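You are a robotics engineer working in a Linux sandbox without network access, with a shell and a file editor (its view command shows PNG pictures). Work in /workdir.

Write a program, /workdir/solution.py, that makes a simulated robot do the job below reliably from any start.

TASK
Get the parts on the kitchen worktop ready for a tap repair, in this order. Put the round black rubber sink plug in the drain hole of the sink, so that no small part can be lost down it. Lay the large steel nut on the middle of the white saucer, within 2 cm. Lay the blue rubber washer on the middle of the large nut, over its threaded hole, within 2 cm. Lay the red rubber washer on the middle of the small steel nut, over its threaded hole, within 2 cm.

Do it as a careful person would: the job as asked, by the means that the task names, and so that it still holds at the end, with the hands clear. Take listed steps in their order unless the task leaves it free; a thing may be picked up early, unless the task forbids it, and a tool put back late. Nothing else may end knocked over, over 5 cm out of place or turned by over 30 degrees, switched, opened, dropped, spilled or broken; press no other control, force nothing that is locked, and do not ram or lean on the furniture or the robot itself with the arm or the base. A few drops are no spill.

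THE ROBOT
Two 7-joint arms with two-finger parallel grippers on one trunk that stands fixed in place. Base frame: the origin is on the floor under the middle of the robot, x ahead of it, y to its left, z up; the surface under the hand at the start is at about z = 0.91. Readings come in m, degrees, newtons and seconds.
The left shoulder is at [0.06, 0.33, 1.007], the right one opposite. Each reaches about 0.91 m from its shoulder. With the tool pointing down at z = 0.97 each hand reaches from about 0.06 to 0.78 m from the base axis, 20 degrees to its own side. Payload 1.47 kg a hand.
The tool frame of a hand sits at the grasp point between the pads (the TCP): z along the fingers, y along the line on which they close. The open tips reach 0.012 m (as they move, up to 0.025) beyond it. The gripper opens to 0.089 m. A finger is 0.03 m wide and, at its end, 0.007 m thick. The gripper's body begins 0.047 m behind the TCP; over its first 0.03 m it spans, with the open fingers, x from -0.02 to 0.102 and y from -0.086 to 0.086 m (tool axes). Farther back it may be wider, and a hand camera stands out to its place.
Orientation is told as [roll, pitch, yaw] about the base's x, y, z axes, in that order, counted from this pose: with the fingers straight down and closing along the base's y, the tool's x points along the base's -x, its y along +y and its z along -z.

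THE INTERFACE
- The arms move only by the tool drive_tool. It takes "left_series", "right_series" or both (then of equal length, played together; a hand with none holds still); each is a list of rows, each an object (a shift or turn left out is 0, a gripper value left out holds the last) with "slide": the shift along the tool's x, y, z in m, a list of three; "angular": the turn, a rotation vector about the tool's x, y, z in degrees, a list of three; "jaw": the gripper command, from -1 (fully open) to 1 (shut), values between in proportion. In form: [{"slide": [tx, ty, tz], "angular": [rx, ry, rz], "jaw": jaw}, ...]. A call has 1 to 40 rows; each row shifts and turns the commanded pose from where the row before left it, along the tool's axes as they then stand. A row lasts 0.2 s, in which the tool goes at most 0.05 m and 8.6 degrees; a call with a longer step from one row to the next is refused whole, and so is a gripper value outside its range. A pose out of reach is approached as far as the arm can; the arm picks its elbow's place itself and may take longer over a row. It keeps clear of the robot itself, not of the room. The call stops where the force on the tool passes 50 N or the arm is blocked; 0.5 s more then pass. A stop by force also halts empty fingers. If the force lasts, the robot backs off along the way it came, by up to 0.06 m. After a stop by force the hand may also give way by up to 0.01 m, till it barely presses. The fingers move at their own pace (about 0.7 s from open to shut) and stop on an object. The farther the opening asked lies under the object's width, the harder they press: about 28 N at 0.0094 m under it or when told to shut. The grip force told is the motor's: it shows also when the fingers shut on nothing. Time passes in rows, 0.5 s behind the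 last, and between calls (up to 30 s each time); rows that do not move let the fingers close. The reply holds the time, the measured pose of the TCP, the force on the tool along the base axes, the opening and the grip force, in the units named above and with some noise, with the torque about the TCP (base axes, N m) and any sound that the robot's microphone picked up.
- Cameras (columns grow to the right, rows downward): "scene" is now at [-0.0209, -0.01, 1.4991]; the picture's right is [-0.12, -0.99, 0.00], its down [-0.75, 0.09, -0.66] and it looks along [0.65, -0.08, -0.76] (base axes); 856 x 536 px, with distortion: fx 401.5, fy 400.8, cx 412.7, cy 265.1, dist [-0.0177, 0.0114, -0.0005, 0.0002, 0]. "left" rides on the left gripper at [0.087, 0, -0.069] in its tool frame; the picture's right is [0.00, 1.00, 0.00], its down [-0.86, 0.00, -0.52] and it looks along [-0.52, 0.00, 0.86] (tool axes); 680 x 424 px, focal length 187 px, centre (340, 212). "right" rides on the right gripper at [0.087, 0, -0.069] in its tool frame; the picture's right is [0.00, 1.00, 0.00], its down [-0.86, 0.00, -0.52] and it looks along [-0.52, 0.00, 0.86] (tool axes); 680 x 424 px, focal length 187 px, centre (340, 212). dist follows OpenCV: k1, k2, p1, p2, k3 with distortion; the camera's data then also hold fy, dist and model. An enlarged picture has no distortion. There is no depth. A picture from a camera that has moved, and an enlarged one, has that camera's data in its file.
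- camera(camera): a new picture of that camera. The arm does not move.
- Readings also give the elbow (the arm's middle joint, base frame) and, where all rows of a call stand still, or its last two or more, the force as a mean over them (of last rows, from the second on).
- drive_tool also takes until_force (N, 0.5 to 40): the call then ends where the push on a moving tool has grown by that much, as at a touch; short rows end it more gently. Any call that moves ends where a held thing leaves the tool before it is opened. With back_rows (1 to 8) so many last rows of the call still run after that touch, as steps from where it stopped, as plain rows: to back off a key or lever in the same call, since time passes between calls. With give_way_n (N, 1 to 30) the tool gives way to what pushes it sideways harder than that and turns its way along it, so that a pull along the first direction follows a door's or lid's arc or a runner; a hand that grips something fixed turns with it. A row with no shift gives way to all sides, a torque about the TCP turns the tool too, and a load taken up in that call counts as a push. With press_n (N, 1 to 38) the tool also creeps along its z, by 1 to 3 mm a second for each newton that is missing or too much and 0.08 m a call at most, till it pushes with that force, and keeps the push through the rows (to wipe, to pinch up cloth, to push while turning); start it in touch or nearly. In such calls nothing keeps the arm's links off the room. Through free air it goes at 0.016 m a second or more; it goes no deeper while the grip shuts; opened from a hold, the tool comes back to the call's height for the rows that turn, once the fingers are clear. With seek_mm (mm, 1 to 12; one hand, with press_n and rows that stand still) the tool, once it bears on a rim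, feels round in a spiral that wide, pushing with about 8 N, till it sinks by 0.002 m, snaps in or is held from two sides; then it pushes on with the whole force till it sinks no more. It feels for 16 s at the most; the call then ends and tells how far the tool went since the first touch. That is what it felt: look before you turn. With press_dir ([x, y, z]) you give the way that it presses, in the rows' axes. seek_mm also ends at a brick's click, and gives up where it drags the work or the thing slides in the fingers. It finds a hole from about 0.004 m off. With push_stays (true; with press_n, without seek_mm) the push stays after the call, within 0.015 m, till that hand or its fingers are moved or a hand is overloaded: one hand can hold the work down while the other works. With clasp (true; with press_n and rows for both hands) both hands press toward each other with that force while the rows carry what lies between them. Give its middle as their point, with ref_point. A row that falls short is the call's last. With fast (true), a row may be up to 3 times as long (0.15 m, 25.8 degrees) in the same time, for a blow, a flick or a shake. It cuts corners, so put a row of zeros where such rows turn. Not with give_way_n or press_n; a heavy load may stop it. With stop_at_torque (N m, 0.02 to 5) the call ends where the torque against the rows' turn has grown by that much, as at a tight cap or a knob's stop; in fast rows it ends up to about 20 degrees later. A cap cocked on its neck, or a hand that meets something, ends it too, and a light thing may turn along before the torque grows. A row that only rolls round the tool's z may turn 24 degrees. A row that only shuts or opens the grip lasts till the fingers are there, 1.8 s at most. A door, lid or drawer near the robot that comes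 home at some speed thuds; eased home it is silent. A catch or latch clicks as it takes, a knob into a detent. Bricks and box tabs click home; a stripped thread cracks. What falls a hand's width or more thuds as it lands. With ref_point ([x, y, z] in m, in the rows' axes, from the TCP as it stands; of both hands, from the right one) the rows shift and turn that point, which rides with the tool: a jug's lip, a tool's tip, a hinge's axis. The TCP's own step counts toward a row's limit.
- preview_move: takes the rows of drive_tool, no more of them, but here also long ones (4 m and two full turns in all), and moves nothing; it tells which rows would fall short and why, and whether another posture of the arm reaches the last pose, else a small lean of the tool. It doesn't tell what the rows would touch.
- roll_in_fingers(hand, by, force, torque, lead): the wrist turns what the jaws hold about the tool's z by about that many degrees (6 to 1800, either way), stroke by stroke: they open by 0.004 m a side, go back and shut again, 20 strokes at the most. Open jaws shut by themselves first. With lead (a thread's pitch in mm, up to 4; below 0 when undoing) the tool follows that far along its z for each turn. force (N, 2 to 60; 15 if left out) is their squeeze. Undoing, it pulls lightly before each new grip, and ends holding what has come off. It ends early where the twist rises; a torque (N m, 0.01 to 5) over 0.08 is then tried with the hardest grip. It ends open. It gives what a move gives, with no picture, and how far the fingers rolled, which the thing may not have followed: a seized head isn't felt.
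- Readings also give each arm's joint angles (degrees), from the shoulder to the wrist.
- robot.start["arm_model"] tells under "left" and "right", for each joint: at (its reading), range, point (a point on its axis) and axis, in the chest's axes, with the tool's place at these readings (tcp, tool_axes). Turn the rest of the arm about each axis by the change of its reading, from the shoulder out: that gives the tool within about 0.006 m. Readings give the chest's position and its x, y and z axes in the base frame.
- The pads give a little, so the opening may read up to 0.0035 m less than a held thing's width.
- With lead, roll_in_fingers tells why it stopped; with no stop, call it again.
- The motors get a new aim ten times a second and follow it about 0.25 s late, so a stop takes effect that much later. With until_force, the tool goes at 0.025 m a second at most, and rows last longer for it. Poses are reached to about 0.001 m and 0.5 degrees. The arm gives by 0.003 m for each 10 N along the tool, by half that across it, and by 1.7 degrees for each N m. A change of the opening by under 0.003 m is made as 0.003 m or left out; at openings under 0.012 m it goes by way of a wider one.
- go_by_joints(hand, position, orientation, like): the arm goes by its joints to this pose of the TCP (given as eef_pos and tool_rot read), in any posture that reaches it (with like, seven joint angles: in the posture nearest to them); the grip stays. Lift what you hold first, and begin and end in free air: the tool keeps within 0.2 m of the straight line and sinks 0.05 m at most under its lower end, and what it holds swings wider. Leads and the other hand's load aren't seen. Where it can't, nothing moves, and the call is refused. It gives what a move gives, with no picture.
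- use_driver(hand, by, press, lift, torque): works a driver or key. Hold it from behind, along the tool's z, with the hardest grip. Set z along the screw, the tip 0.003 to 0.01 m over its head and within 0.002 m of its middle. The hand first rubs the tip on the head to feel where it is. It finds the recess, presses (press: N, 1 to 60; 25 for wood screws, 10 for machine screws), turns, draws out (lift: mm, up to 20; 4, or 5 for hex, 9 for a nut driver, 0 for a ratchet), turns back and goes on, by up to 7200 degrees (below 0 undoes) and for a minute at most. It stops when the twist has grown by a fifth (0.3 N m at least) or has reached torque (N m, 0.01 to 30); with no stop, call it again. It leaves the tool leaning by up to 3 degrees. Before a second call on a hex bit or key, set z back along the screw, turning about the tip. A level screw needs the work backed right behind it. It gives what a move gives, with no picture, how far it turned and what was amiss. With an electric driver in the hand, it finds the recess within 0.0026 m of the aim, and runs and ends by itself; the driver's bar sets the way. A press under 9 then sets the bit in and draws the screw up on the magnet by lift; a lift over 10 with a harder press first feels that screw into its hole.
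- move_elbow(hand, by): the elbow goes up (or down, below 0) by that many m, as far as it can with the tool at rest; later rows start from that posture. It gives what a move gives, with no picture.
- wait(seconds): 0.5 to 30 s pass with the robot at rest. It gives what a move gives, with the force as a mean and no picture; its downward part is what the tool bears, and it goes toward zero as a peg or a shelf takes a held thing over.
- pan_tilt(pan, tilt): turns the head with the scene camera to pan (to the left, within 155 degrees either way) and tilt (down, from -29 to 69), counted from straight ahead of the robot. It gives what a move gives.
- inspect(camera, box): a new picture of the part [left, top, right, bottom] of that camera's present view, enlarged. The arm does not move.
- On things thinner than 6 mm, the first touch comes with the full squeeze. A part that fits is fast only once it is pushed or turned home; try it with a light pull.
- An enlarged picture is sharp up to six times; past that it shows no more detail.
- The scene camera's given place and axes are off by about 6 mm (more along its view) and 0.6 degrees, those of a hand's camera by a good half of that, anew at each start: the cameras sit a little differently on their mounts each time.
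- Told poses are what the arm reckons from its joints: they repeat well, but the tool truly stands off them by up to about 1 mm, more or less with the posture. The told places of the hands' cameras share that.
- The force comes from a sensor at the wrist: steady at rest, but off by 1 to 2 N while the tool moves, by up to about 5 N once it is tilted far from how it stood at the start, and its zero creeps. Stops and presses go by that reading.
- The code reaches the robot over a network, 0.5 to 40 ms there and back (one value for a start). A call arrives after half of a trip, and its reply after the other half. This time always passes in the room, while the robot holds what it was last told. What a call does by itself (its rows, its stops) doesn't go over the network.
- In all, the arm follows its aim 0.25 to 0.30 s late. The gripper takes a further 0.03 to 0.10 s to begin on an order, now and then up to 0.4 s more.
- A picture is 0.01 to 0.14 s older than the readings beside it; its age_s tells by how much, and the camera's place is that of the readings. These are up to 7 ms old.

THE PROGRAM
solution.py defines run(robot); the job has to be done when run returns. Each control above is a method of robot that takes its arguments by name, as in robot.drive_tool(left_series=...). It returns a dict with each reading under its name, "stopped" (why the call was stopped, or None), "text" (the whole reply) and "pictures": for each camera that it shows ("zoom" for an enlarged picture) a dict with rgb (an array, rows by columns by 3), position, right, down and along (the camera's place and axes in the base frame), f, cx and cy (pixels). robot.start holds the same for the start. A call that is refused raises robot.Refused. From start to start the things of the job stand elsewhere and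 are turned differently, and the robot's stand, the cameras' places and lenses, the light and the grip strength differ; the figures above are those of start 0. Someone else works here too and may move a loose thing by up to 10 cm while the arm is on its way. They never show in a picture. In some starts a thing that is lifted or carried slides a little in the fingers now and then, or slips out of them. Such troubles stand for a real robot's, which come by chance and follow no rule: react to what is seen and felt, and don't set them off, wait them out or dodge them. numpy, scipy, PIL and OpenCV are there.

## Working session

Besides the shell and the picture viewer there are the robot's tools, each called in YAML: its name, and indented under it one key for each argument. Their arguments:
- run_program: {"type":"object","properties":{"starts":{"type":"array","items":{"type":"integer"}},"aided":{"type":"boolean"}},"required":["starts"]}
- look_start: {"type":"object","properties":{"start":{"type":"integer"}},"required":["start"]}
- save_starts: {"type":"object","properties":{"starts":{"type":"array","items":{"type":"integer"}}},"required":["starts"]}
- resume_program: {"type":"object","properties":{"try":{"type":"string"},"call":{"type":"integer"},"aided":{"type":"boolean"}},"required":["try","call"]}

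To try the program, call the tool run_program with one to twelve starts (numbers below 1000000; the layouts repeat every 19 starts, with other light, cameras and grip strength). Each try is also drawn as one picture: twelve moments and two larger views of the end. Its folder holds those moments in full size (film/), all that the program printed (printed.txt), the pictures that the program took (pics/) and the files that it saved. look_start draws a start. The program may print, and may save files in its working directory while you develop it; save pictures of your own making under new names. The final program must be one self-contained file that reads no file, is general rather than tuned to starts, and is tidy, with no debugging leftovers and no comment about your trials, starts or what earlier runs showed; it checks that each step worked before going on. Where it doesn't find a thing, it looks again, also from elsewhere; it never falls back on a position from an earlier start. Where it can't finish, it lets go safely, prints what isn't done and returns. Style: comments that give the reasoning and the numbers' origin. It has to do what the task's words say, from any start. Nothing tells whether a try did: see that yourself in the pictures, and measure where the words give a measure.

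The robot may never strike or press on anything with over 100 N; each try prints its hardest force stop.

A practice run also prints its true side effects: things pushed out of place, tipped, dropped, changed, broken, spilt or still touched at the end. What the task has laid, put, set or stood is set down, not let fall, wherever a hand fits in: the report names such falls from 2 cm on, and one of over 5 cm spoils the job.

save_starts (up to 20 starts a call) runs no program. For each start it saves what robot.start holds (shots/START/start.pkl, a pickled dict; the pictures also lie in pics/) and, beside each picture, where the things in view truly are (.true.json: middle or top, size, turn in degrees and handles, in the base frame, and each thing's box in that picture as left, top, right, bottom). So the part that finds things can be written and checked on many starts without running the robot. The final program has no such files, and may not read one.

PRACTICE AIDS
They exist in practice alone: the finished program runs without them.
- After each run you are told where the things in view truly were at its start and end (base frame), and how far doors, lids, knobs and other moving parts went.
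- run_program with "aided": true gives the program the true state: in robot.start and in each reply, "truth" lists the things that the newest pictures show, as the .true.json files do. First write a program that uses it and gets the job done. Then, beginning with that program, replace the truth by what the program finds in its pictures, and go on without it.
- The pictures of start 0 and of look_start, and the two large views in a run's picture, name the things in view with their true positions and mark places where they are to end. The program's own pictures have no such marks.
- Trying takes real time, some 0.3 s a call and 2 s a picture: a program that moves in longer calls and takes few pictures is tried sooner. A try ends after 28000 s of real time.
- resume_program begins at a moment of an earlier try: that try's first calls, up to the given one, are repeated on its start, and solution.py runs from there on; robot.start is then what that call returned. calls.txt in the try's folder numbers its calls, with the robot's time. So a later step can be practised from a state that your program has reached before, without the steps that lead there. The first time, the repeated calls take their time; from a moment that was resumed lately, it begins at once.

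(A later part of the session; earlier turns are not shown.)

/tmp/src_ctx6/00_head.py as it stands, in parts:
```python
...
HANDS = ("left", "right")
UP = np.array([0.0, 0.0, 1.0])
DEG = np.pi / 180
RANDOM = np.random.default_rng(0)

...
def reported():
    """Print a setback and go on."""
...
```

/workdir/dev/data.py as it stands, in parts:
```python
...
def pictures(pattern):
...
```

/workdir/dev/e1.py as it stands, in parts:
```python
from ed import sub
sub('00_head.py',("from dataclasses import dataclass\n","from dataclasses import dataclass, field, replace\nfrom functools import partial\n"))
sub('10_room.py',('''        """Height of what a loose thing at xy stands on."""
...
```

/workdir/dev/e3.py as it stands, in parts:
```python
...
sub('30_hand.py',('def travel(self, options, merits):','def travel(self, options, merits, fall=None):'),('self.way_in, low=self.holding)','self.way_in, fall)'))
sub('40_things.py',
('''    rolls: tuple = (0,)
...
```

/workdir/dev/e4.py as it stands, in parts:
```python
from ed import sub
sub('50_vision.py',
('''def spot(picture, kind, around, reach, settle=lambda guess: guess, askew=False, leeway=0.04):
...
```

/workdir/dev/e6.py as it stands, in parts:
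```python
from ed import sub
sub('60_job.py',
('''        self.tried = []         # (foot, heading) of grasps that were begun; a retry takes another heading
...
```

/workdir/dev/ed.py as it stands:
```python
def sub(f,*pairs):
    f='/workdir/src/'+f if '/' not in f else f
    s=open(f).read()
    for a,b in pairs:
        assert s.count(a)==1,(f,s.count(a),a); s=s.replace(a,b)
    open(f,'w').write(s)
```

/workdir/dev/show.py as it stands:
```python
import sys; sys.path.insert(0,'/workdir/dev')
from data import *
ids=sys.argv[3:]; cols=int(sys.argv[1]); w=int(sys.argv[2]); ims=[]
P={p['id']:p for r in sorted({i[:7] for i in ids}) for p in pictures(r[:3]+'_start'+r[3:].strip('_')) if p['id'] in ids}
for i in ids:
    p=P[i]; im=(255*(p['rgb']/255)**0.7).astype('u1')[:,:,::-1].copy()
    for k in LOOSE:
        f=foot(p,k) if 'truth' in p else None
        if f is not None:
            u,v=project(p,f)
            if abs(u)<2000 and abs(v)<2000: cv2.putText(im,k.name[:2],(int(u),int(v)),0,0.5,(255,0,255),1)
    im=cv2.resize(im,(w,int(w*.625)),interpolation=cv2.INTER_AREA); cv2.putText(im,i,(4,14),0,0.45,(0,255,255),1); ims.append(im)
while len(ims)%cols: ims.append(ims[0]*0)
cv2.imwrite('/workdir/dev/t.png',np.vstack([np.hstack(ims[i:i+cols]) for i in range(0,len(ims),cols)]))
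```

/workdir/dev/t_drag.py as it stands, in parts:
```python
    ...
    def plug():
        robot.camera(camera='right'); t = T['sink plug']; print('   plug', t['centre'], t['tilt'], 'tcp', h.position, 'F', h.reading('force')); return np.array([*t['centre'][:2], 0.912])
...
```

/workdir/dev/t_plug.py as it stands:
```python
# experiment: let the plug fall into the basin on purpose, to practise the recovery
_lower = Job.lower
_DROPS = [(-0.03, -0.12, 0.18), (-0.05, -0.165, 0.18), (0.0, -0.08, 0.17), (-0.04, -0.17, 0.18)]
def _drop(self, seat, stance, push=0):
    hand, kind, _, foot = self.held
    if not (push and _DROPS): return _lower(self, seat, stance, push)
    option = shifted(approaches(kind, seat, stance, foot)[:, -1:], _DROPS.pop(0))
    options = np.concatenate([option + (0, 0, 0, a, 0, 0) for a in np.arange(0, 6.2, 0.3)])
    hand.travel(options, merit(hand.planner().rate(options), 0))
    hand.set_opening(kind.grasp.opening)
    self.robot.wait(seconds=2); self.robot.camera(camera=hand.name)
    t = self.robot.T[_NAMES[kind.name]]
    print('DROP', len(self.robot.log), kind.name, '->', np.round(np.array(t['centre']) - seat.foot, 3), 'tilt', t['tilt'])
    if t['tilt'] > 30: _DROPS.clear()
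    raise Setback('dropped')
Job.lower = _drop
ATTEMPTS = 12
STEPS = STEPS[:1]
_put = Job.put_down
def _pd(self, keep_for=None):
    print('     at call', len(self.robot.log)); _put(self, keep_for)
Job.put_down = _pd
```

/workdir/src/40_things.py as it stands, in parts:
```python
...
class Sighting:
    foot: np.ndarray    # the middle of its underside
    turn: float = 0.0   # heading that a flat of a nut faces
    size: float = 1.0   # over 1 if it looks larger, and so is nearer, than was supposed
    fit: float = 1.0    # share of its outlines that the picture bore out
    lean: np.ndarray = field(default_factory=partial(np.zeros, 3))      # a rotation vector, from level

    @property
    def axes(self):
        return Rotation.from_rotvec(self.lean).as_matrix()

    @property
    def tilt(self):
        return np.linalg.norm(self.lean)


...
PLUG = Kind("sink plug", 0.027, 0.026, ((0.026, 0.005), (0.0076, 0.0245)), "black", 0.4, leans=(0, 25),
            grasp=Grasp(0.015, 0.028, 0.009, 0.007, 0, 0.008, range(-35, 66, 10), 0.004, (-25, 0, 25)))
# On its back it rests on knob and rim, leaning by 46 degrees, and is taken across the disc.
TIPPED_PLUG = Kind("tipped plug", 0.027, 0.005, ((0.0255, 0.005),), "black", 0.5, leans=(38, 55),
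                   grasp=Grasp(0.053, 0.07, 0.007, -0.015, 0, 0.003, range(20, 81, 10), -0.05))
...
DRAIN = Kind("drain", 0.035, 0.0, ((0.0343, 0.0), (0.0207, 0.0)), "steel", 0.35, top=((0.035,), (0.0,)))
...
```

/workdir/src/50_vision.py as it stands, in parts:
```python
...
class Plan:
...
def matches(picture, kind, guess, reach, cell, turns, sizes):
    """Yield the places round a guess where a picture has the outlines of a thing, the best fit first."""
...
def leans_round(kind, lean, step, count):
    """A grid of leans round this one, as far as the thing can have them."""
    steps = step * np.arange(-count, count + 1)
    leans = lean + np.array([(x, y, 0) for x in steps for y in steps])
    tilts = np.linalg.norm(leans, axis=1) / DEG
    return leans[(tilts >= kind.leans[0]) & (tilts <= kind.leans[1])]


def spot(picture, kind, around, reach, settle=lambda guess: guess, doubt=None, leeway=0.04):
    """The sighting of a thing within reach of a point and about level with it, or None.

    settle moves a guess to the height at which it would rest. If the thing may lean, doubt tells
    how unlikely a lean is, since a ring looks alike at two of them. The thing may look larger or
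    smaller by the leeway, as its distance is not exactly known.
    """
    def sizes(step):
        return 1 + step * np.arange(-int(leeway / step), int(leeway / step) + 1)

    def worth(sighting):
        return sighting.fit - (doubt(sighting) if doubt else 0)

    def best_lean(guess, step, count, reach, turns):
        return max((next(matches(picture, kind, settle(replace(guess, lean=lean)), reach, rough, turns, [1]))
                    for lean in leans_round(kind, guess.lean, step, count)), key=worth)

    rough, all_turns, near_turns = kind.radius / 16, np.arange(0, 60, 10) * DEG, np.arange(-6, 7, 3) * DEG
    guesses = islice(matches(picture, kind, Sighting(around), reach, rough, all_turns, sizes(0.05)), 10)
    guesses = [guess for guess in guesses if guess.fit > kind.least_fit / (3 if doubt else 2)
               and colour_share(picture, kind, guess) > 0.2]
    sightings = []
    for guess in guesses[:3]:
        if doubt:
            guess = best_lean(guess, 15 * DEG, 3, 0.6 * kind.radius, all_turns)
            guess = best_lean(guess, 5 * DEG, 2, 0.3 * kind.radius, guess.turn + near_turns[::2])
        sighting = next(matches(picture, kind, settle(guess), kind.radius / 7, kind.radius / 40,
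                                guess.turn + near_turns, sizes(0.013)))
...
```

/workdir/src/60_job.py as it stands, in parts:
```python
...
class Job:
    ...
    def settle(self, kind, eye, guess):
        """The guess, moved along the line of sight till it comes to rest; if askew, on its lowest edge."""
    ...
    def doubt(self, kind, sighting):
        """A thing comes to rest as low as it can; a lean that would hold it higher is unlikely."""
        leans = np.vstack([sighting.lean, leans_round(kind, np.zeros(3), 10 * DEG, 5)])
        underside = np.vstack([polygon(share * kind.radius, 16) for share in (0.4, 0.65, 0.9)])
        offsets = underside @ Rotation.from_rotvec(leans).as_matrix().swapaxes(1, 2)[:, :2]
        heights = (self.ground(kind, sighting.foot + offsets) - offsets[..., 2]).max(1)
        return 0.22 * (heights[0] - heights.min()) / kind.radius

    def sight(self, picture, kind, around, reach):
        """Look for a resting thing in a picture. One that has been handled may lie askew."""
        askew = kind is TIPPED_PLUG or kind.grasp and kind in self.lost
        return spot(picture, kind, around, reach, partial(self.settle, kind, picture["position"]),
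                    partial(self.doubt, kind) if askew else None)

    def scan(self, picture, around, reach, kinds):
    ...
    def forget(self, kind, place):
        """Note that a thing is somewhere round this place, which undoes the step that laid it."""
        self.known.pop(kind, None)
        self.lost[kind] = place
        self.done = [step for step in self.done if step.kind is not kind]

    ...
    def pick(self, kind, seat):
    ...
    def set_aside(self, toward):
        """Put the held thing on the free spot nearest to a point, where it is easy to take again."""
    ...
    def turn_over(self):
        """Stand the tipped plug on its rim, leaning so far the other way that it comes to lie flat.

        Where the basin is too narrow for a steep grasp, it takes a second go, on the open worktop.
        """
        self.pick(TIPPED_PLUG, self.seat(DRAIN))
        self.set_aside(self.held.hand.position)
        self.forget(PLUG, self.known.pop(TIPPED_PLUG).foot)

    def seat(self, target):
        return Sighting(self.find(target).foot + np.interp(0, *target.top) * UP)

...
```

View /workdir/dev/t.png

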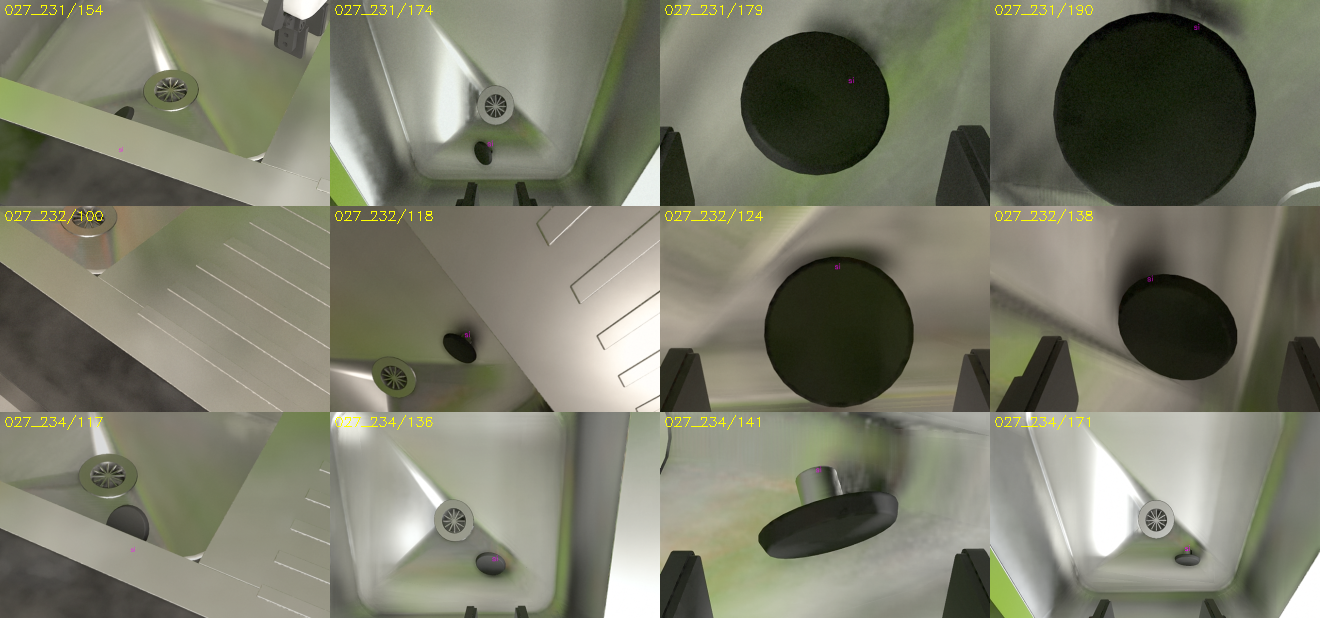

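```bash
cd /workdir/dev && python3 - <<'EOF'
from ed import sub
sub('50_vision.py',
("""def spot(picture, kind, around, reach, settle=lambda guess: guess, doubt=None, leeway=0.04):
""","""def spot(picture, kind, around, reach, settle=lambda guess: guess, doubt=None, lean=LEVEL, leeway=0.04):
"""),
("""    settle moves a guess to the height at which it would rest. If the thing may lean, doubt tells
    how unlikely a lean is, since a ring looks alike at two of them. The thing may look larger or
    smaller by the leeway, as its distance is not exactly known.
""","""    settle moves a guess to the height at which it would rest. If the thing's lean is not known,
    doubt tells how unlikely each is, since a ring looks alike at two of them. The thing may look
    larger or smaller by the leeway, as its distance is not exactly known.
"""),
("guesses = islice(matches(picture, kind, Sighting(around), reach, rough, all_turns, sizes(0.05)), 10)\n    guesses = [guess for guess in guesses if",
 "guesses = matches(picture, kind, Sighting(around, lean=lean), reach, rough, all_turns, sizes(0.05))\n    guesses = [guess for guess in islice(guesses, 10) if"),
("""settle(replace(guess, lean=lean)), reach, rough, turns, [1]))
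                    for lean in leans_round""","""settle(replace(guess, lean=each)), reach, rough, turns, [1]))
                    for each in leans_round"""))
sub('00_head.py',("UP = np.array([0.0, 0.0, 1.0])\n","UP = np.array([0.0, 0.0, 1.0])\nLEVEL = np.zeros(3)                             # no lean, as a rotation vector\n"))
sub('40_things.py',("    lean: np.ndarray = field(default_factory=partial(np.zeros, 3))      # a rotation vector, from level\n","    lean: np.ndarray = field(default_factory=LEVEL.copy)\n"))
sub('60_job.py',
("leans_round(kind, np.zeros(3), 10 * DEG, 5)","leans_round(kind, LEVEL, 10 * DEG, 5)"),
("""        askew = kind is TIPPED_PLUG or kind.grasp and kind in self.lost
        return spot(picture, kind, around, reach, partial(self.settle, kind, picture["position"]),
                    partial(self.doubt, kind) if askew else None)
""","""        settle = partial(self.settle, kind, picture["position"])
        if kind is TIPPED_PLUG and kind in self.known:      # its close look is face on, and shows no lean
            return spot(picture, kind, around, reach, settle, lean=self.known[kind].lean)
        askew = kind is TIPPED_PLUG or kind.grasp and kind in self.lost
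        return spot(picture, kind, around, reach, settle, partial(self.doubt, kind) if askew else None)
"""),
("""        self.pick(TIPPED_PLUG, self.seat(DRAIN))
        self.set_aside(self.held.hand.position)
        self.forget(PLUG, self.known.pop(TIPPED_PLUG).foot)
""","""        plug = self.known[TIPPED_PLUG]
        for way in (1, -1):                     # from above, it looks alike leaning either way
            with reported():
                self.known[TIPPED_PLUG] = replace(plug, lean=way * plug.lean)
                self.pick(TIPPED_PLUG, self.seat(DRAIN))
                break
        self.known.pop(TIPPED_PLUG, None)
        if self.held:
            self.set_aside(self.held.hand.position)
            self.forget(PLUG, self.known.pop(TIPPED_PLUG).foot)
"""))
EOF
sed -i 's/^_DROPS = .*/_DROPS = [(-0.03, -0.12, 0.18), (-0.05, -0.165, 0.18), (0.0, -0.08, 0.17), (-0.04, -0.17, 0.18), (0.02, -0.1, 0.18)]/; s/^ATTEMPTS = 12/ATTEMPTS = 13/' t_plug.py && python3 build.py log check t_plug && OMP_NUM_THREADS=1 python3 mock.py 3
```

```text
== start 3 plug [-0.005 -0.294  0.145]
The sink plug is on the drain, 0.000 m from its middle.
The large nut is on the saucer, 0.000 m from its middle.
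The blue washer is on the large nut, 0.000 m from its middle.
The red washer is on the small nut, 0.000 m from its middle.
   calls 81 pics 31 robot t 144 cpu 6 min room 0.0334 (20, 'left', 1, array([-0.027, -0.074,  0.999]))
```

run_program:
  starts: [232,234]
  aided: true

```text
start 232: the program ran to its end; ended at 449 s after 250 calls; force stops 0; side effects: sink plug was dropped, not set down; picture: runs/028_start232/film.png
truly, at the start (base frame, m): sink plug middle [0.707, 0.254, 0.925], turned 180.0 degrees; sink outlet top [0.525, 0.645, 0.767], turned -90.0 degrees; m sixteen nut middle [0.262, -0.026, 0.916], turned -92.0 degrees; saucer middle [0.524, -0.112, 0.919], turned 166.0 degrees; trap washer middle [0.526, 0.099, 0.911], turned -140.0 degrees; hose washer middle [0.26, 0.023, 0.911], turned 147.0 degrees; m ten nut middle [0.287, -0.171, 0.914], turned -23.0 degrees; tap lever middle [0.623, 0.326, 1.064], turned to -0.0 degrees (shut 0.0, open 28.0); key tag middle [0.32, -0.197, 0.911], turned 0.0 degrees; dish cloth middle [0.608, 0.405, 0.997], its own corners [[0.633, 0.37, 0.944], [0.598, 0.456, 0.957], [0.579, 0.451, 0.958], [0.611, 0.364, 0.945]], 20% lying open; dishwasher start key middle [0.248, -0.015, 0.815], slid to -0.0 (shut 0.0, open 0.003)
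truly, at the end (base frame, m): sink plug middle [0.523, 0.645, 0.78], turned -91.0 degrees; sink outlet top [0.525, 0.645, 0.767], turned -90.0 degrees; m sixteen nut middle [0.262, -0.026, 0.916], turned -92.0 degrees; saucer middle [0.524, -0.112, 0.919], turned 166.0 degrees; trap washer middle [0.526, 0.099, 0.911], turned -140.0 degrees; m ten nut middle [0.287, -0.171, 0.914], turned -23.0 degrees; cutlery drawer middle [0.448, -0.44, 0.797], slid to 0.0 (shut 0.0, open 0.42); key tag middle [0.32, -0.197, 0.911], turned 0.0 degrees; kettle switch middle [0.58, -0.407, 0.948], turned to 0.0 degrees (shut 0.0, open 14.0); dish cloth middle [0.608, 0.405, 0.997], its own corners [[0.633, 0.37, 0.944], [0.598, 0.456, 0.957], [0.579, 0.451, 0.958], [0.611, 0.364, 0.945]], 20% lying open; portion drawer middle [0.443, -0.44, 0.673], slid to 0.0 (shut 0.0, open 0.42); tea towel middle [0.021, 0.915, 1.019], its own corners [[0.029, 0.948, 0.643], [0.017, 0.89, 0.647], [-0.019, 0.9, 1.242], [0.023, 0.949, 1.228]], 4% lying open
truly, parts that move: tap lever turns from 0 (shut) to 28 (open) degrees: -0 at the start, -0 to -0 on the way, -0 at the end; dishwasher start key slides from 0 (shut) to 3 (open) mm: -0 at the start, -0 to -0 on the way, -0 at the end; kettle switch turns from 0 (shut) to 14 (open) degrees: 0 at the start, 0 to 0 on the way, 0 at the end; kettle lid turns from 0 (shut) to 82 (open) degrees: -0 at the start, -0 to -0 on the way, -0 at the end; cutlery drawer slides from 0 (shut) to 420 (open) mm: 0 at the start, 0 to 0 on the way, 0 at the end; portion drawer slides from 0 (shut) to 420 (open) mm: 0 at the start, 0 to 0 on the way, 0 at the end
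DROP 38 sink plug -> [-0.128 -0.105  0.013] tilt 0
Setback: dropped.
     at call 38
DROP 78 sink plug -> [-0.101  0.07   0.015] tilt 134
Setback: dropped.
     at call 78
Setback: the sink plug is not where it was seen.
     at call 105
Setback: the sink plug lies on its back.
     at call 106
Setback: the tipped plug is not where it was seen.
Setback: the tipped plug is not where it was seen.
Setback: the sink plug lies on its back.
     at call 116
Setback: the tipped plug is not where it was seen.
Setback: the tipped plug is not where it was seen.
Setback: the sink plug lies on its back.
     at call 184
Setback: the sink plug lies on its back.
     at call 206
The sink plug is on the drain, 0.001 m from its middle.
     at call 247
cpu 111 wall 492

start 234: the program ran to its end; ended at 249 s after 138 calls; force stops 0; side effects: none; picture: runs/028_start234/film.png
truly, at the start (base frame, m): sink plug middle [0.562, 0.084, 0.925], turned -64.0 degrees; sink outlet top [0.525, 0.345, 0.767], turned -90.0 degrees; m sixteen nut middle [0.453, -0.371, 0.916], turned -59.0 degrees; saucer middle [0.547, -0.244, 0.919], turned -69.0 degrees; trap washer middle [0.307, -0.213, 0.911], turned -79.0 degrees; hose washer middle [0.434, -0.281, 0.911], turned 34.0 degrees; m ten nut middle [0.322, -0.381, 0.914], turned -119.0 degrees; key tag middle [0.354, -0.41, 0.911], turned 0.0 degrees; tap lever middle [0.623, 0.026, 1.064], turned to -0.0 degrees (shut 0.0, open 28.0); dish cloth middle [0.608, 0.105, 0.997], its own corners [[0.633, 0.07, 0.944], [0.598, 0.156, 0.957], [0.579, 0.151, 0.958], [0.611, 0.064, 0.945]], 20% lying open; dishwasher start key middle [0.248, -0.315, 0.815], slid to -0.0 (shut 0.0, open 0.003); kettle cord middle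 [0.747, -0.266, 0.945]
truly, at the end (base frame, m): sink plug middle [0.523, 0.345, 0.78], turned 109.0 degrees; sink outlet top [0.525, 0.345, 0.767], turned -90.0 degrees; m sixteen nut middle [0.453, -0.371, 0.916], turned -59.0 degrees; saucer middle [0.547, -0.244, 0.919], turned -69.0 degrees; trap washer middle [0.307, -0.213, 0.911], turned -79.0 degrees; hose washer middle [0.434, -0.281, 0.911], turned 34.0 degrees; m ten nut middle [0.322, -0.381, 0.914], turned -119.0 degrees; key tag middle [0.354, -0.41, 0.911], turned 0.0 degrees; tea towel middle [0.021, 0.615, 1.019], its own corners [[0.029, 0.648, 0.643], [0.017, 0.59, 0.647], [-0.019, 0.6, 1.242], [0.023, 0.649, 1.228]], 4% lying open; dishwasher start key middle [0.248, -0.315, 0.815], slid to -0.0 (shut 0.0, open 0.003); checked hand towel middle [-0.108, 0.621, 1.023], its own corners [[-0.215, 0.61, 0.655], [-0.053, 0.595, 0.656], [-0.126, 0.571, 1.222], [-0.098, 0.649, 1.219]], 5% lying open; cutlery drawer middle [0.448, -0.74, 0.797], slid to 0.0 (shut 0.0, open 0.42); sponge middle [0.582, 0.6, 0.926]; kettle switch middle [0.58, -0.707, 0.948], turned to 0.0 degrees (shut 0.0, open 14.0)
truly, parts that move: tap lever turns from 0 (shut) to 28 (open) degrees: -0 at the start, -0 to -0 on the way, -0 at the end; dishwasher start key slides from 0 (shut) to 3 (open) mm: -0 at the start, -0 to -0 on the way, -0 at the end; kettle switch turns from 0 (shut) to 14 (open) degrees: 0 at the start, 0 to 0 on the way, 0 at the end; kettle lid turns from 0 (shut) to 82 (open) degrees: -0 at the start, -0 to -0 on the way, -0 at the end; cutlery drawer slides from 0 (shut) to 420 (open) mm: 0 at the start, 0 to 0 on the way, 0 at the end; soap pump slides from 0 (shut) to 13 (open) mm: -0 at the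 start, -0 to -0 on the way, -0 at the end; dishwasher rinse key slides from 0 (shut) to 3 (open) mm: -0 at the start, -0 to -0 on the way, -0 at the end; dishwasher quick key slides from 0 (shut) to 3 (open) mm: -0 at the start, -0 to -0 on the way, -0 at the end
DROP 36 sink plug -> [-0.037 -0.147  0.015] tilt 134
Setback: dropped.
     at call 36
Setback: the sink plug lies on its back.
     at call 40
Setback: the sink plug lies on its back.
     at call 90
The sink plug is on the drain, 0.001 m from its middle.
     at call 135
cpu 63 wall 276
```

```bash
cd /workdir/dev && cat > x.py <<'EOF'
from data import *
import os
ids=[]
for p in pictures('028'):
    for _,n,around,reach,eye,s in p['queries']:
        t=p['T'].get('sink plug')
        if 'plug' not in n or not t or t['tilt']<100 or np.abs(np.array(t['centre'])-around)[:2].max()>reach or (n=='sink plug' and s is None): continue
        d=np.array(t['centre'])-eye
        if p['id'] not in ids and p['cam']!='scene' and reach!=.13: ids.append(p['id'])
        print(p['id'],p['call'],n,p['cam'],reach,'el %.0f az %.0f d %.2f'%(np.degrees(np.arctan2(-d[2],np.hypot(*d[:2]))),np.degrees(np.arctan2(d[1],d[0])),np.linalg.norm(d)),t['centre'],s and ((1000*(s[0]-t['centre'])).round(),round(float(s[2]),2),round(float(s[3]),2),(s[4][:2]/DEG).round()))
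os.system('python3 show.py 4 330 '+' '.join(ids[:12]))
EOF
python3 x.py
```

```text
028_232/101 81 tipped plug scene 0.17 el 42 az 55 d 1.08 [0.423, 0.713, 0.782] None
028_232/122 101 sink plug left 0.17 el 53 az 158 d 0.25 [0.423, 0.713, 0.782] (array([ 1., -0., -5.]), 1.0, 0.57, array([15., 15.]))
028_232/126 105 tipped plug left 0.17 el 55 az 115 d 0.17 [0.423, 0.713, 0.782] (array([ 88., -75.,   5.]), 1.01, 0.55, array([ 35., -35.]))
028_232/131 109 tipped plug left 0.13 el 28 az 89 d 0.18 [0.423, 0.713, 0.782] None
028_232/136 114 tipped plug left 0.13 el 50 az 159 d 0.20 [0.423, 0.713, 0.782] None
028_232/137 115 tipped plug left 0.17 el 50 az 159 d 0.20 [0.423, 0.713, 0.782] (array([ 7., -1.,  3.]), 0.99, 0.92, array([30., 25.]))
028_232/140 117 tipped plug left 0.03 el 33 az 133 d 0.15 [0.423, 0.713, 0.782] None
028_232/141 118 tipped plug left 0.13 el 33 az 133 d 0.15 [0.423, 0.713, 0.782] None
028_232/146 122 tipped plug left 0.03 el 71 az -83 d 0.15 [0.423, 0.713, 0.782] None
028_232/147 123 tipped plug left 0.13 el 71 az -83 d 0.15 [0.423, 0.713, 0.782] None
028_232/148 124 tipped plug left 0.17 el 71 az -83 d 0.15 [0.423, 0.713, 0.782] (array([2., 3., 3.]), 0.97, 0.85, array([ 0., 40.]))
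028_232/151 127 tipped plug scene 0.17 el 42 az 53 d 1.08 [0.423, 0.713, 0.782] None
028_232/152 128 tipped plug left 0.17 el 71 az -83 d 0.15 [0.423, 0.713, 0.782] (array([2., 3., 3.]), 0.97, 0.84, array([ 0., 40.]))
028_232/153 129 tipped plug scene 0.17 el 42 az 53 d 1.08 [0.423, 0.713, 0.782] None
028_232/173 149 sink plug left 0.17 el 79 az 179 d 0.28 [0.423, 0.713, 0.782] (array([ 4., -1., -6.]), 0.99, 0.61, array([  0., -20.]))
028_232/173 149 tipped plug left 0.17 el 79 az 179 d 0.28 [0.423, 0.713, 0.782] (array([ 2., -1.,  4.]), 1.0, 0.91, array([ 0., 45.]))
028_232/175 151 sink plug left 0.17 el 53 az 158 d 0.25 [0.423, 0.713, 0.782] (array([ 1., -0., -5.]), 1.0, 0.56, array([15., 15.]))
028_232/175 151 tipped plug left 0.17 el 53 az 158 d 0.25 [0.423, 0.713, 0.782] (array([ 5., -3.,  3.]), 0.99, 0.91, array([-5., 40.]))
028_232/211 183 tipped plug left 0.17 el 79 az -62 d 0.28 [0.423, 0.713, 0.782] (array([4., 2., 2.]), 1.0, 0.84, array([ 0., 40.]))
028_232/216 187 tipped plug left 0.03 el 51 az -179 d 0.16 [0.423, 0.713, 0.782] (array([ 4., -1.,  3.]), 0.97, 0.94, array([ 0., 40.]))
028_232/216 187 sink plug left 0.06 el 51 az -179 d 0.16 [0.423, 0.713, 0.782] (array([-0., -1., -3.]), 1.03, 0.6, array([ 0., 25.]))
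028_232/218 189 tipped plug left 0.03 el 51 az 179 d 0.16 [0.423, 0.713, 0.782] (array([ 4., -1.,  3.]), 0.97, 0.95, array([ 0., 40.]))
028_232/218 189 sink plug left 0.06 el 51 az 179 d 0.16 [0.423, 0.713, 0.782] (array([-0., -1., -4.]), 1.01, 0.61, array([ 0., 25.]))
028_232/235 205 tipped plug left 0.17 el 14 az -95 d 0.18 [0.45, 0.359, 0.927] (array([ 0., 18.,  5.]), 0.96, 0.58, array([-30., -35.]))
028_232/237 207 tipped plug left 0.03 el 54 az -48 d 0.16 [0.45, 0.359, 0.927] (array([-4.,  7.,  5.]), 0.97, 0.71, array([-30., -35.]))
028_232/237 207 sink plug left 0.06 el 54 az -48 d 0.16 [0.45, 0.359, 0.927] (array([-0.,  2., -4.]), 1.01, 0.48, array([-20., -10.]))
028_232/239 209 tipped plug left 0.03 el 55 az -42 d 0.16 [0.45, 0.359, 0.927] (array([-4.,  6.,  5.]), 0.97, 0.79, array([-30., -35.]))
028_232/239 209 sink plug left 0.06 el 55 az -42 d 0.16 [0.45, 0.359, 0.927] (array([-1.,  3., -3.]), 1.01, 0.54, array([-15., -20.]))
028_234/046 36 tipped plug scene 0.17 el 52 az 22 d 0.90 [0.488, 0.199, 0.782] None
028_234/050 39 tipped plug scene 0.17 el 53 az 16 d 0.90 [0.488, 0.199, 0.782] (array([4., 5., 3.]), 1.0, 0.57, array([-40.,  10.]))
028_234/056 44 tipped plug left 0.03 el 68 az -108 d 0.16 [0.488, 0.199, 0.782] (array([3., 3., 3.]), 0.97, 0.88, array([-40.,  10.]))
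028_234/056 44 sink plug left 0.06 el 68 az -108 d 0.16 [0.488, 0.199, 0.782] (array([ 1., -1., -9.]), 1.01, 0.51, array([-10.,   5.]))
028_234/059 46 tipped plug left 0.03 el 67 az -119 d 0.16 [0.488, 0.199, 0.782] (array([3., 3., 3.]), 0.97, 0.85, array([-40.,  10.]))
028_234/059 46 sink plug left 0.06 el 67 az -119 d 0.16 [0.488, 0.199, 0.782] (array([ 1., -1., -9.]), 1.03, 0.52, array([-10.,   5.]))
028_234/061 48 tipped plug left 0.03 el 67 az -118 d 0.16 [0.488, 0.199, 0.782] (array([3., 3., 3.]), 0.99, 0.86, array([-40.,  10.]))
028_234/061 48 sink plug left 0.06 el 67 az -118 d 0.16 [0.488, 0.199, 0.782] (array([ 1., -1., -9.]), 1.03, 0.53, array([-10.,   5.]))
028_234/072 57 tipped plug left 0.018 el 1 az -90 d 0.12 [0.466, 0.105, 0.966] None
028_234/080 64 tipped plug left 0.17 el 15 az -87 d 0.16 [0.472, 0.078, 0.927] None
028_234/081 65 tipped plug scene 0.17 el 49 az 4 d 0.76 [0.472, 0.078, 0.927] None
028_234/083 66 tipped plug left 0.17 el 15 az -87 d 0.16 [0.472, 0.078, 0.927] None
028_234/086 69 tipped plug scene 0.17 el 48 az 9 d 0.76 [0.472, 0.078, 0.927] None
028_234/087 70 tipped plug scene 0.17 el 48 az 9 d 0.76 [0.472, 0.078, 0.927] None
028_234/107 89 tipped plug left 0.17 el 77 az -43 d 0.28 [0.472, 0.078, 0.927] (array([1., 5., 3.]), 1.0, 0.87, array([-40.,   5.]))
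028_234/110 91 tipped plug left 0.03 el 80 az -75 d 0.15 [0.472, 0.078, 0.927] (array([2., 2., 3.]), 0.99, 0.92, array([-40.,   5.]))
028_234/110 91 sink plug left 0.06 el 80 az -75 d 0.15 [0.472, 0.078, 0.927] (array([ 3.,  3., -5.]), 0.99, 0.53, array([ 20., -10.]))
028_234/112 93 tipped plug left 0.03 el 81 az -75 d 0.15 [0.472, 0.078, 0.927] (array([2., 2., 3.]), 0.99, 0.92, array([-40.,   5.]))
```

View /workdir/dev/t.png

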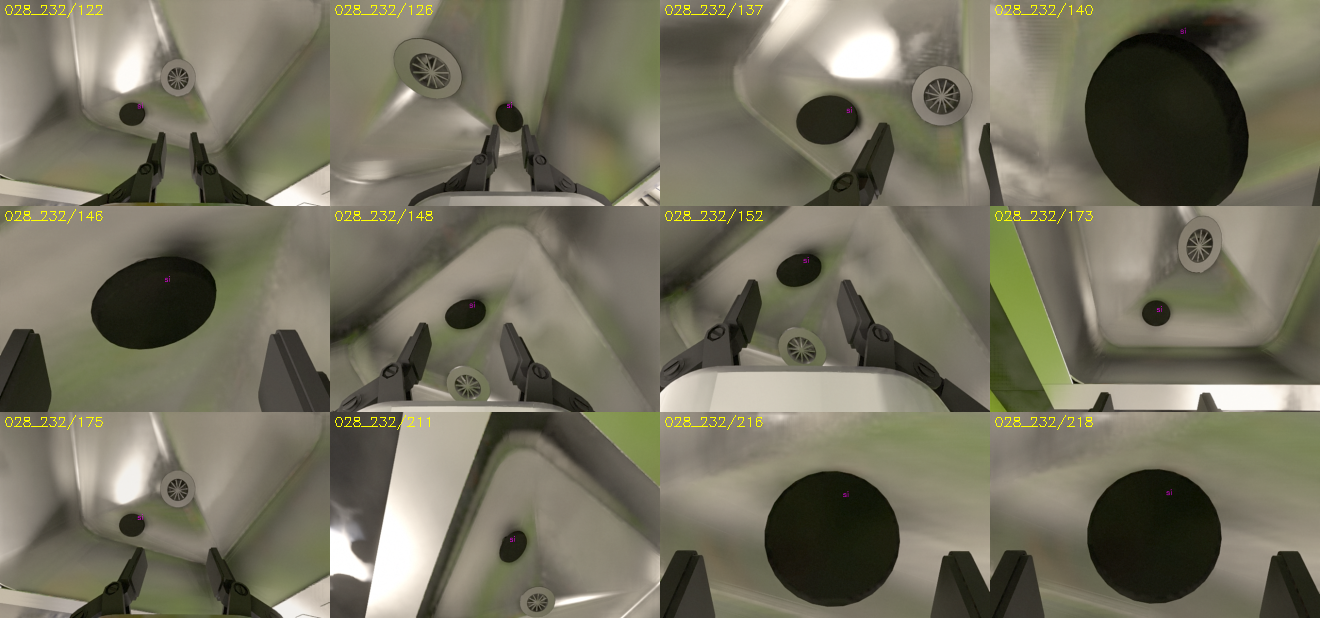

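```bash
cd /workdir/dev && cp /tmp/src_ctx6/50_vision.py /tmp/src_ctx6/00_head.py ../src/ && python3 - <<'EOF'
from ed import sub
sub('40_things.py',("    lean: np.ndarray = field(default_factory=LEVEL.copy)\n","    lean: np.ndarray = field(default_factory=partial(np.zeros, 3))      # a rotation vector, from level\n"),
('"black", 0.5, leans=(38, 55)','"black", 0.6, leans=(38, 55)'))
sub('60_job.py',
("leans_round(kind, LEVEL, 10 * DEG, 5)","leans_round(kind, np.zeros(3), 10 * DEG, 5)"),
("""        settle = partial(self.settle, kind, picture["position"])
        if kind is TIPPED_PLUG and kind in self.known:      # its close look is face on, and shows no lean
            return spot(picture, kind, around, reach, settle, lean=self.known[kind].lean)
        askew = kind is TIPPED_PLUG or kind.grasp and kind in self.lost
        return spot(picture, kind, around, reach, settle, partial(self.doubt, kind) if askew else None)
""","""        askew = kind is TIPPED_PLUG or kind.grasp and kind in self.lost
        return spot(picture, kind, around, reach, partial(self.settle, kind, picture["position"]),
                    partial(self.doubt, kind) if askew else None)
"""),
("""a lean that would hold it higher is unlikely.\"\"\"
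""","""a lean that would hold it higher is unlikely.\"\"\"
        if kind is TIPPED_PLUG:                 # face on it looks alike at many leans, so the last one stays
            return 0.15 * np.linalg.norm(sighting.lean - self.known.get(kind, sighting).lean)
"""),
("""        self.known.pop(TIPPED_PLUG, None)
        if self.held:
""","""        self.known.pop(TIPPED_PLUG, None)
        self.forget(PLUG, plug.foot)
        if self.held:
"""))
EOF
python3 build.py log check t_plug && OMP_NUM_THREADS=1 python3 mock.py 3
```

```text
== start 3 plug [-0.005 -0.294  0.145]
The sink plug is on the drain, 0.000 m from its middle.
The large nut is on the saucer, 0.000 m from its middle.
The blue washer is on the large nut, 0.000 m from its middle.
The red washer is on the small nut, 0.000 m from its middle.
   calls 81 pics 31 robot t 144 cpu 6 min room 0.0334 (20, 'left', 1, array([-0.027, -0.074,  0.999]))
```

run_program:
  starts: [232,236,237]
  aided: true

```text
start 232: the program ran to its end; ended at 743 s after 444 calls; force stops 0; side effects: sink plug tipped; sink plug was dropped, not set down; picture: runs/029_start232/film.png
truly, at the start (base frame, m): sink plug middle [0.707, 0.254, 0.925], turned 180.0 degrees; sink outlet top [0.525, 0.645, 0.767], turned -90.0 degrees; m sixteen nut middle [0.262, -0.026, 0.916], turned -92.0 degrees; saucer middle [0.524, -0.112, 0.919], turned 166.0 degrees; trap washer middle [0.526, 0.099, 0.911], turned -140.0 degrees; hose washer middle [0.26, 0.023, 0.911], turned 147.0 degrees; m ten nut middle [0.287, -0.171, 0.914], turned -23.0 degrees; tap lever middle [0.623, 0.326, 1.064], turned to -0.0 degrees (shut 0.0, open 28.0); key tag middle [0.32, -0.197, 0.911], turned 0.0 degrees; dish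 cloth middle [0.608, 0.405, 0.997], its own corners [[0.633, 0.37, 0.944], [0.598, 0.456, 0.957], [0.579, 0.451, 0.958], [0.611, 0.364, 0.945]], 20% lying open; dishwasher start key middle [0.248, -0.015, 0.815], slid to -0.0 (shut 0.0, open 0.003)
truly, at the end (base frame, m): sink plug middle [0.418, 0.711, 0.78], turned 170.0 degrees; sink outlet top [0.525, 0.645, 0.767], turned -90.0 degrees; m sixteen nut middle [0.262, -0.026, 0.916], turned -92.0 degrees; saucer middle [0.524, -0.112, 0.919], turned 166.0 degrees; trap washer middle [0.526, 0.099, 0.911], turned -140.0 degrees; m ten nut middle [0.287, -0.171, 0.914], turned -23.0 degrees; dish cloth middle [0.608, 0.405, 0.997], its own corners [[0.633, 0.371, 0.944], [0.598, 0.456, 0.957], [0.579, 0.451, 0.958], [0.61, 0.364, 0.945]], 20% lying open; key tag middle [0.32, -0.197, 0.911], turned 0.0 degrees; cutlery drawer middle [0.448, -0.44, 0.797], slid to 0.0 (shut 0.0, open 0.42); kettle switch middle [0.58, -0.407, 0.948], turned to 0.0 degrees (shut 0.0, open 14.0)
truly, parts that move: tap lever turns from 0 (shut) to 28 (open) degrees: -0 at the start, -0 to -0 on the way, -0 at the end; dishwasher start key slides from 0 (shut) to 3 (open) mm: -0 at the start, -0 to -0 on the way, -0 at the end; kettle switch turns from 0 (shut) to 14 (open) degrees: 0 at the start, 0 to 0 on the way, 0 at the end; kettle lid turns from 0 (shut) to 82 (open) degrees: -0 at the start, -0 to -0 on the way, -0 at the end; cutlery drawer slides from 0 (shut) to 420 (open) mm: 0 at the start, 0 to 0 on the way, 0 at the end; portion drawer slides from 0 (shut) to 420 (open) mm: 0 at the start, 0 to 0 on the way, 0 at the end
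DROP 38 sink plug -> [-0.035 -0.15   0.013] tilt 0
Setback: dropped.
     at call 38
DROP 74 sink plug -> [-0.107  0.068  0.013] tilt 180
Setback: dropped.
     at call 74
Setback: the sink plug is not where it was seen.
     at call 104
Setback: the sink plug lies on its back.
     at call 132
Setback: the tipped plug is not where it was seen.
Setback: the tipped plug is not where it was seen.
Setback: the sink plug is not where it was seen.
     at call 211
Setback: the sink plug lies on its back.
     at call 237
Setback: the tipped plug is not where it was seen.
Setback: the tipped plug is not where it was seen.
Setback: the sink plug is not where it was seen.
     at call 312
Setback: the sink plug lies on its back.
     at call 338
Setback: the tipped plug is not where it was seen.
Setback: the tipped plug is not where it was seen.
Setback: the sink plug is not where it was seen.
     at call 417
Setback: the sink plug lies on its back.
     at call 443
     at call 443
Not done: the sink plug is not on the drain.
cpu 265 wall 861

start 236: the program ran to its end; ended at 397 s after 236 calls; force stops 0; side effects: sink plug was dropped, not set down; picture: runs/029_start236/film.png
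truly, at the start (base frame, m): sink plug middle [0.733, 0.071, 0.925], turned 35.0 degrees; sink outlet top [0.525, 0.345, 0.767], turned -90.0 degrees; m sixteen nut middle [0.26, -0.281, 0.916], turned 24.0 degrees; saucer middle [0.532, -0.236, 0.919], turned -137.0 degrees; trap washer middle [0.369, -0.392, 0.911], turned 124.0 degrees; hose washer middle [0.285, -0.577, 0.911], turned 95.0 degrees; m ten nut middle [0.347, -0.339, 0.914], turned 57.0 degrees; key tag middle [0.32, -0.46, 0.911], turned 0.0 degrees; tap lever middle [0.623, 0.026, 1.064], turned to -0.0 degrees (shut 0.0, open 28.0); dish cloth middle [0.608, 0.105, 0.997], its own corners [[0.633, 0.07, 0.944], [0.598, 0.156, 0.957], [0.579, 0.151, 0.958], [0.611, 0.064, 0.945]], 20% lying open; dishwasher start key middle [0.248, -0.315, 0.815], slid to -0.0 (shut 0.0, open 0.003); kettle lid middle [0.661, -0.639, 1.136], turned to -0.0 degrees (shut 0.0, open 82.0); kettle switch middle [0.58, -0.707, 0.948], turned to 0.0 degrees (shut 0.0, open 14.0); kettle middle [0.666, -0.664, 1.03], turned -78.0 degrees; kettle cord middle [0.747, -0.266, 0.945]
truly, at the end (base frame, m): sink plug middle [0.524, 0.345, 0.78], turned 5.0 degrees; sink outlet top [0.525, 0.345, 0.767], turned -90.0 degrees; m sixteen nut middle [0.26, -0.281, 0.916], turned 24.0 degrees; saucer middle [0.532, -0.236, 0.919], turned -137.0 degrees; trap washer middle [0.369, -0.392, 0.911], turned 124.0 degrees; hose washer middle [0.285, -0.577, 0.911], turned 95.0 degrees; m ten nut middle [0.347, -0.339, 0.914], turned 57.0 degrees; key tag middle [0.32, -0.46, 0.911], turned 0.0 degrees; dishwasher start key middle [0.248, -0.315, 0.815], slid to -0.0 (shut 0.0, open 0.003); cutlery drawer middle [0.448, -0.74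, 0.797], slid to 0.0 (shut 0.0, open 0.42); sponge middle [0.582, 0.6, 0.926]; kettle switch middle [0.58, -0.707, 0.948], turned to 0.0 degrees (shut 0.0, open 14.0)
truly, parts that move: tap lever turns from 0 (shut) to 28 (open) degrees: -0 at the start, -0 to -0 on the way, -0 at the end; dishwasher start key slides from 0 (shut) to 3 (open) mm: -0 at the start, -0 to -0 on the way, -0 at the end; kettle lid turns from 0 (shut) to 82 (open) degrees: -0 at the start, -0 to -0 on the way, -0 at the end; kettle switch turns from 0 (shut) to 14 (open) degrees: 0 at the start, 0 to 0 on the way, 0 at the end; cutlery drawer slides from 0 (shut) to 420 (open) mm: 0 at the start, 0 to 0 on the way, 0 at the end; dishwasher quick key slides from 0 (shut) to 3 (open) mm: -0 at the start, -0 to -0 on the way, -0 at the end; soap pump slides from 0 (shut) to 13 (open) mm: -0 at the start, -0 to -0 on the way, -0 at the end
DROP 62 sink plug -> [-0.07  -0.099  0.013] tilt 0
Setback: dropped.
     at call 62
DROP 100 sink plug -> [0.003 0.152 0.013] tilt 0
Setback: dropped.
     at call 100
DROP 128 sink plug -> [-0.123  0.102  0.013] tilt 0
Setback: dropped.
     at call 128
DROP 168 sink plug -> [ 0.136 -0.132  0.013] tilt 0
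Setback: dropped.
     at call 168
Setback: no clear way for the left hand.
     at call 223
The sink plug is on the drain, 0.002 m from its middle.
     at call 233
cpu 112 wall 458

start 237: the program ran to its end; ended at 285 s after 154 calls; force stops 0; side effects: sink plug was dropped, not set down; picture: runs/029_start237/film.png
truly, at the start (base frame, m): sink plug middle [0.559, -0.168, 0.925], turned -106.0 degrees; sink outlet top [0.525, 0.295, 0.767], turned -90.0 degrees; m sixteen nut middle [0.255, -0.561, 0.916], turned -64.0 degrees; saucer middle [0.305, -0.3, 0.919], turned -179.0 degrees; trap washer middle [0.273, -0.387, 0.911], turned -84.0 degrees; hose washer middle [0.294, -0.674, 0.911], turned -159.0 degrees; m ten nut middle [0.471, -0.625, 0.914], turned -111.0 degrees; tap lever middle [0.623, -0.024, 1.064], turned to -0.0 degrees (shut 0.0, open 28.0); dish cloth middle [0.608, 0.055, 0.997], its own corners [[0.633, 0.02, 0.944], [0.598, 0.106, 0.957], [0.579, 0.101, 0.958], [0.611, 0.014, 0.945]], 20% lying open; key tag middle [0.32, -0.576, 0.911], turned 0.0 degrees; dishwasher start key middle [0.248, -0.365, 0.815], slid to -0.0 (shut 0.0, open 0.003); kettle cord middle [0.747, -0.316, 0.945]; kettle plug middle [0.829, -0.128, 1.075], turned -90.0 degrees
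truly, at the end (base frame, m): sink plug middle [0.525, 0.295, 0.78], turned 64.0 degrees; sink outlet top [0.525, 0.295, 0.767], turned -90.0 degrees; m sixteen nut middle [0.255, -0.561, 0.916], turned -64.0 degrees; saucer middle [0.305, -0.3, 0.919], turned -179.0 degrees; trap washer middle [0.273, -0.387, 0.911], turned -84.0 degrees; hose washer middle [0.294, -0.674, 0.911], turned -159.0 degrees; m ten nut middle [0.471, -0.625, 0.914], turned -111.0 degrees; key tag middle [0.32, -0.576, 0.911], turned 0.0 degrees; dishwasher start key middle [0.248, -0.365, 0.815], slid to -0.0 (shut 0.0, open 0.003); tea towel middle [0.021, 0.565, 1.019], its own corners [[0.029, 0.598, 0.643], [0.017, 0.54, 0.647], [-0.019, 0.55, 1.242], [0.023, 0.599, 1.228]], 4% lying open; sponge middle [0.582, 0.55, 0.926]; checked hand towel middle [-0.108, 0.571, 1.023], its own corners [[-0.215, 0.56, 0.655], [-0.053, 0.545, 0.656], [-0.126, 0.521, 1.222], [-0.098, 0.599, 1.219]], 5% lying open; cutlery drawer middle [0.448, -0.79, 0.797], slid to 0.0 (shut 0.0, open 0.42); kettle switch middle [0.58, -0.757, 0.948], turned to 0.0 degrees (shut 0.0, open 14.0)
truly, parts that move: tap lever turns from 0 (shut) to 28 (open) degrees: -0 at the start, -0 to -0 on the way, -0 at the end; dishwasher start key slides from 0 (shut) to 3 (open) mm: -0 at the start, -0 to -0 on the way, -0 at the end; kettle switch turns from 0 (shut) to 14 (open) degrees: 0 at the start, 0 to 0 on the way, 0 at the end; cutlery drawer slides from 0 (shut) to 420 (open) mm: 0 at the start, 0 to 0 on the way, 0 at the end; dishwasher rinse key slides from 0 (shut) to 3 (open) mm: -0 at the start, -0 to -0 on the way, -0 at the end
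DROP 36 sink plug -> [-0.083 -0.1    0.013] tilt 0
Setback: dropped.
     at call 36
DROP 78 sink plug -> [-0.078 -0.036  0.015] tilt 134
Setback: dropped.
     at call 78
Setback: the sink plug is not where it was seen.
     at call 105
Setback: the sink plug lies on its back.
     at call 106
The sink plug is on the drain, 0.001 m from its middle.
     at call 151
cpu 85 wall 328
```

```bash
cd /workdir/dev; cat events.py; python3 events.py 2>&1 | tail -40
```

```text
"list mover events and slips in aided logs"
import pickle,glob,sys,numpy as np
np.set_printoptions(suppress=True,linewidth=200,precision=3)
N=['sink plug','m sixteen nut','m ten nut','trap washer','hose washer','saucer','key tag']
for d in sorted(glob.glob(f'/workdir/runs/{sys.argv[1]}*')):
    try: L=pickle.load(open(d+'/log.pkl','rb'))['log']
    except: continue
    T={};st={};tg={};asked={'left':.089,'right':.089}
    for i,(n,a,r) in enumerate(L):
        old=dict(T);pst=dict(st);st.update(r)
        for t in r.get('truth') or []: T[t['name']]=t
        for h in asked:
            for row in (a or {}).get(h+'_series',[]):
                if 'jaw' in row: asked[h]=(1-row['jaw'])/2*.089; tg[h]=st['t']
        if 'left the tool' in (r.get('stopped') or ''):
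            h='left' if 'left_series' in a else 'right'; p=np.array(st[h+'_eef_pos'])
            k=min((k for k in N if k in old),key=lambda k:np.linalg.norm(np.array(old[k]['centre'])-pst[h+'_eef_pos']))
            print(d[-12:],i,'SLIP',k,'after %.1f s (call began %.1f)'%(st['t']-tg[h],pst['t']-tg[h]),'at',p,'->',T[k]['centre'],'tilt',T[k]['tilt'])
        for k in N:
            if k in old and k in T and 'left_eef_pos' in pst:
                m=np.array(T[k]['centre'])-old[k]['centre']
                dist=min((np.linalg.norm(np.array(pst[h+'_eef_pos'])-old[k]['centre']),np.linalg.norm(np.array(st[h+'_eef_pos'])-old[k]['centre']),pst[h+'_width']>asked[h]+.0015,pst[h+'_grip_force']) for h in asked)
                if np.linalg.norm(m[:2])>.006 and abs(m[2])<.003 and T[k]['centre'][2]<.93 and T[k]['centre'][2]>.9: print(d[-12:],i,'MOVED',k,m,'hand dist before/after %.3f %.3f'%dist[:2],'grip',dist[3])
Traceback (most recent call last):
  File "/workdir/dev/events.py", line 5, in <module>
    for d in sorted(glob.glob(f'/workdir/runs/{sys.argv[1]}*')):
                                               ~~~~~~~~^^^
IndexError: list index out of range
```

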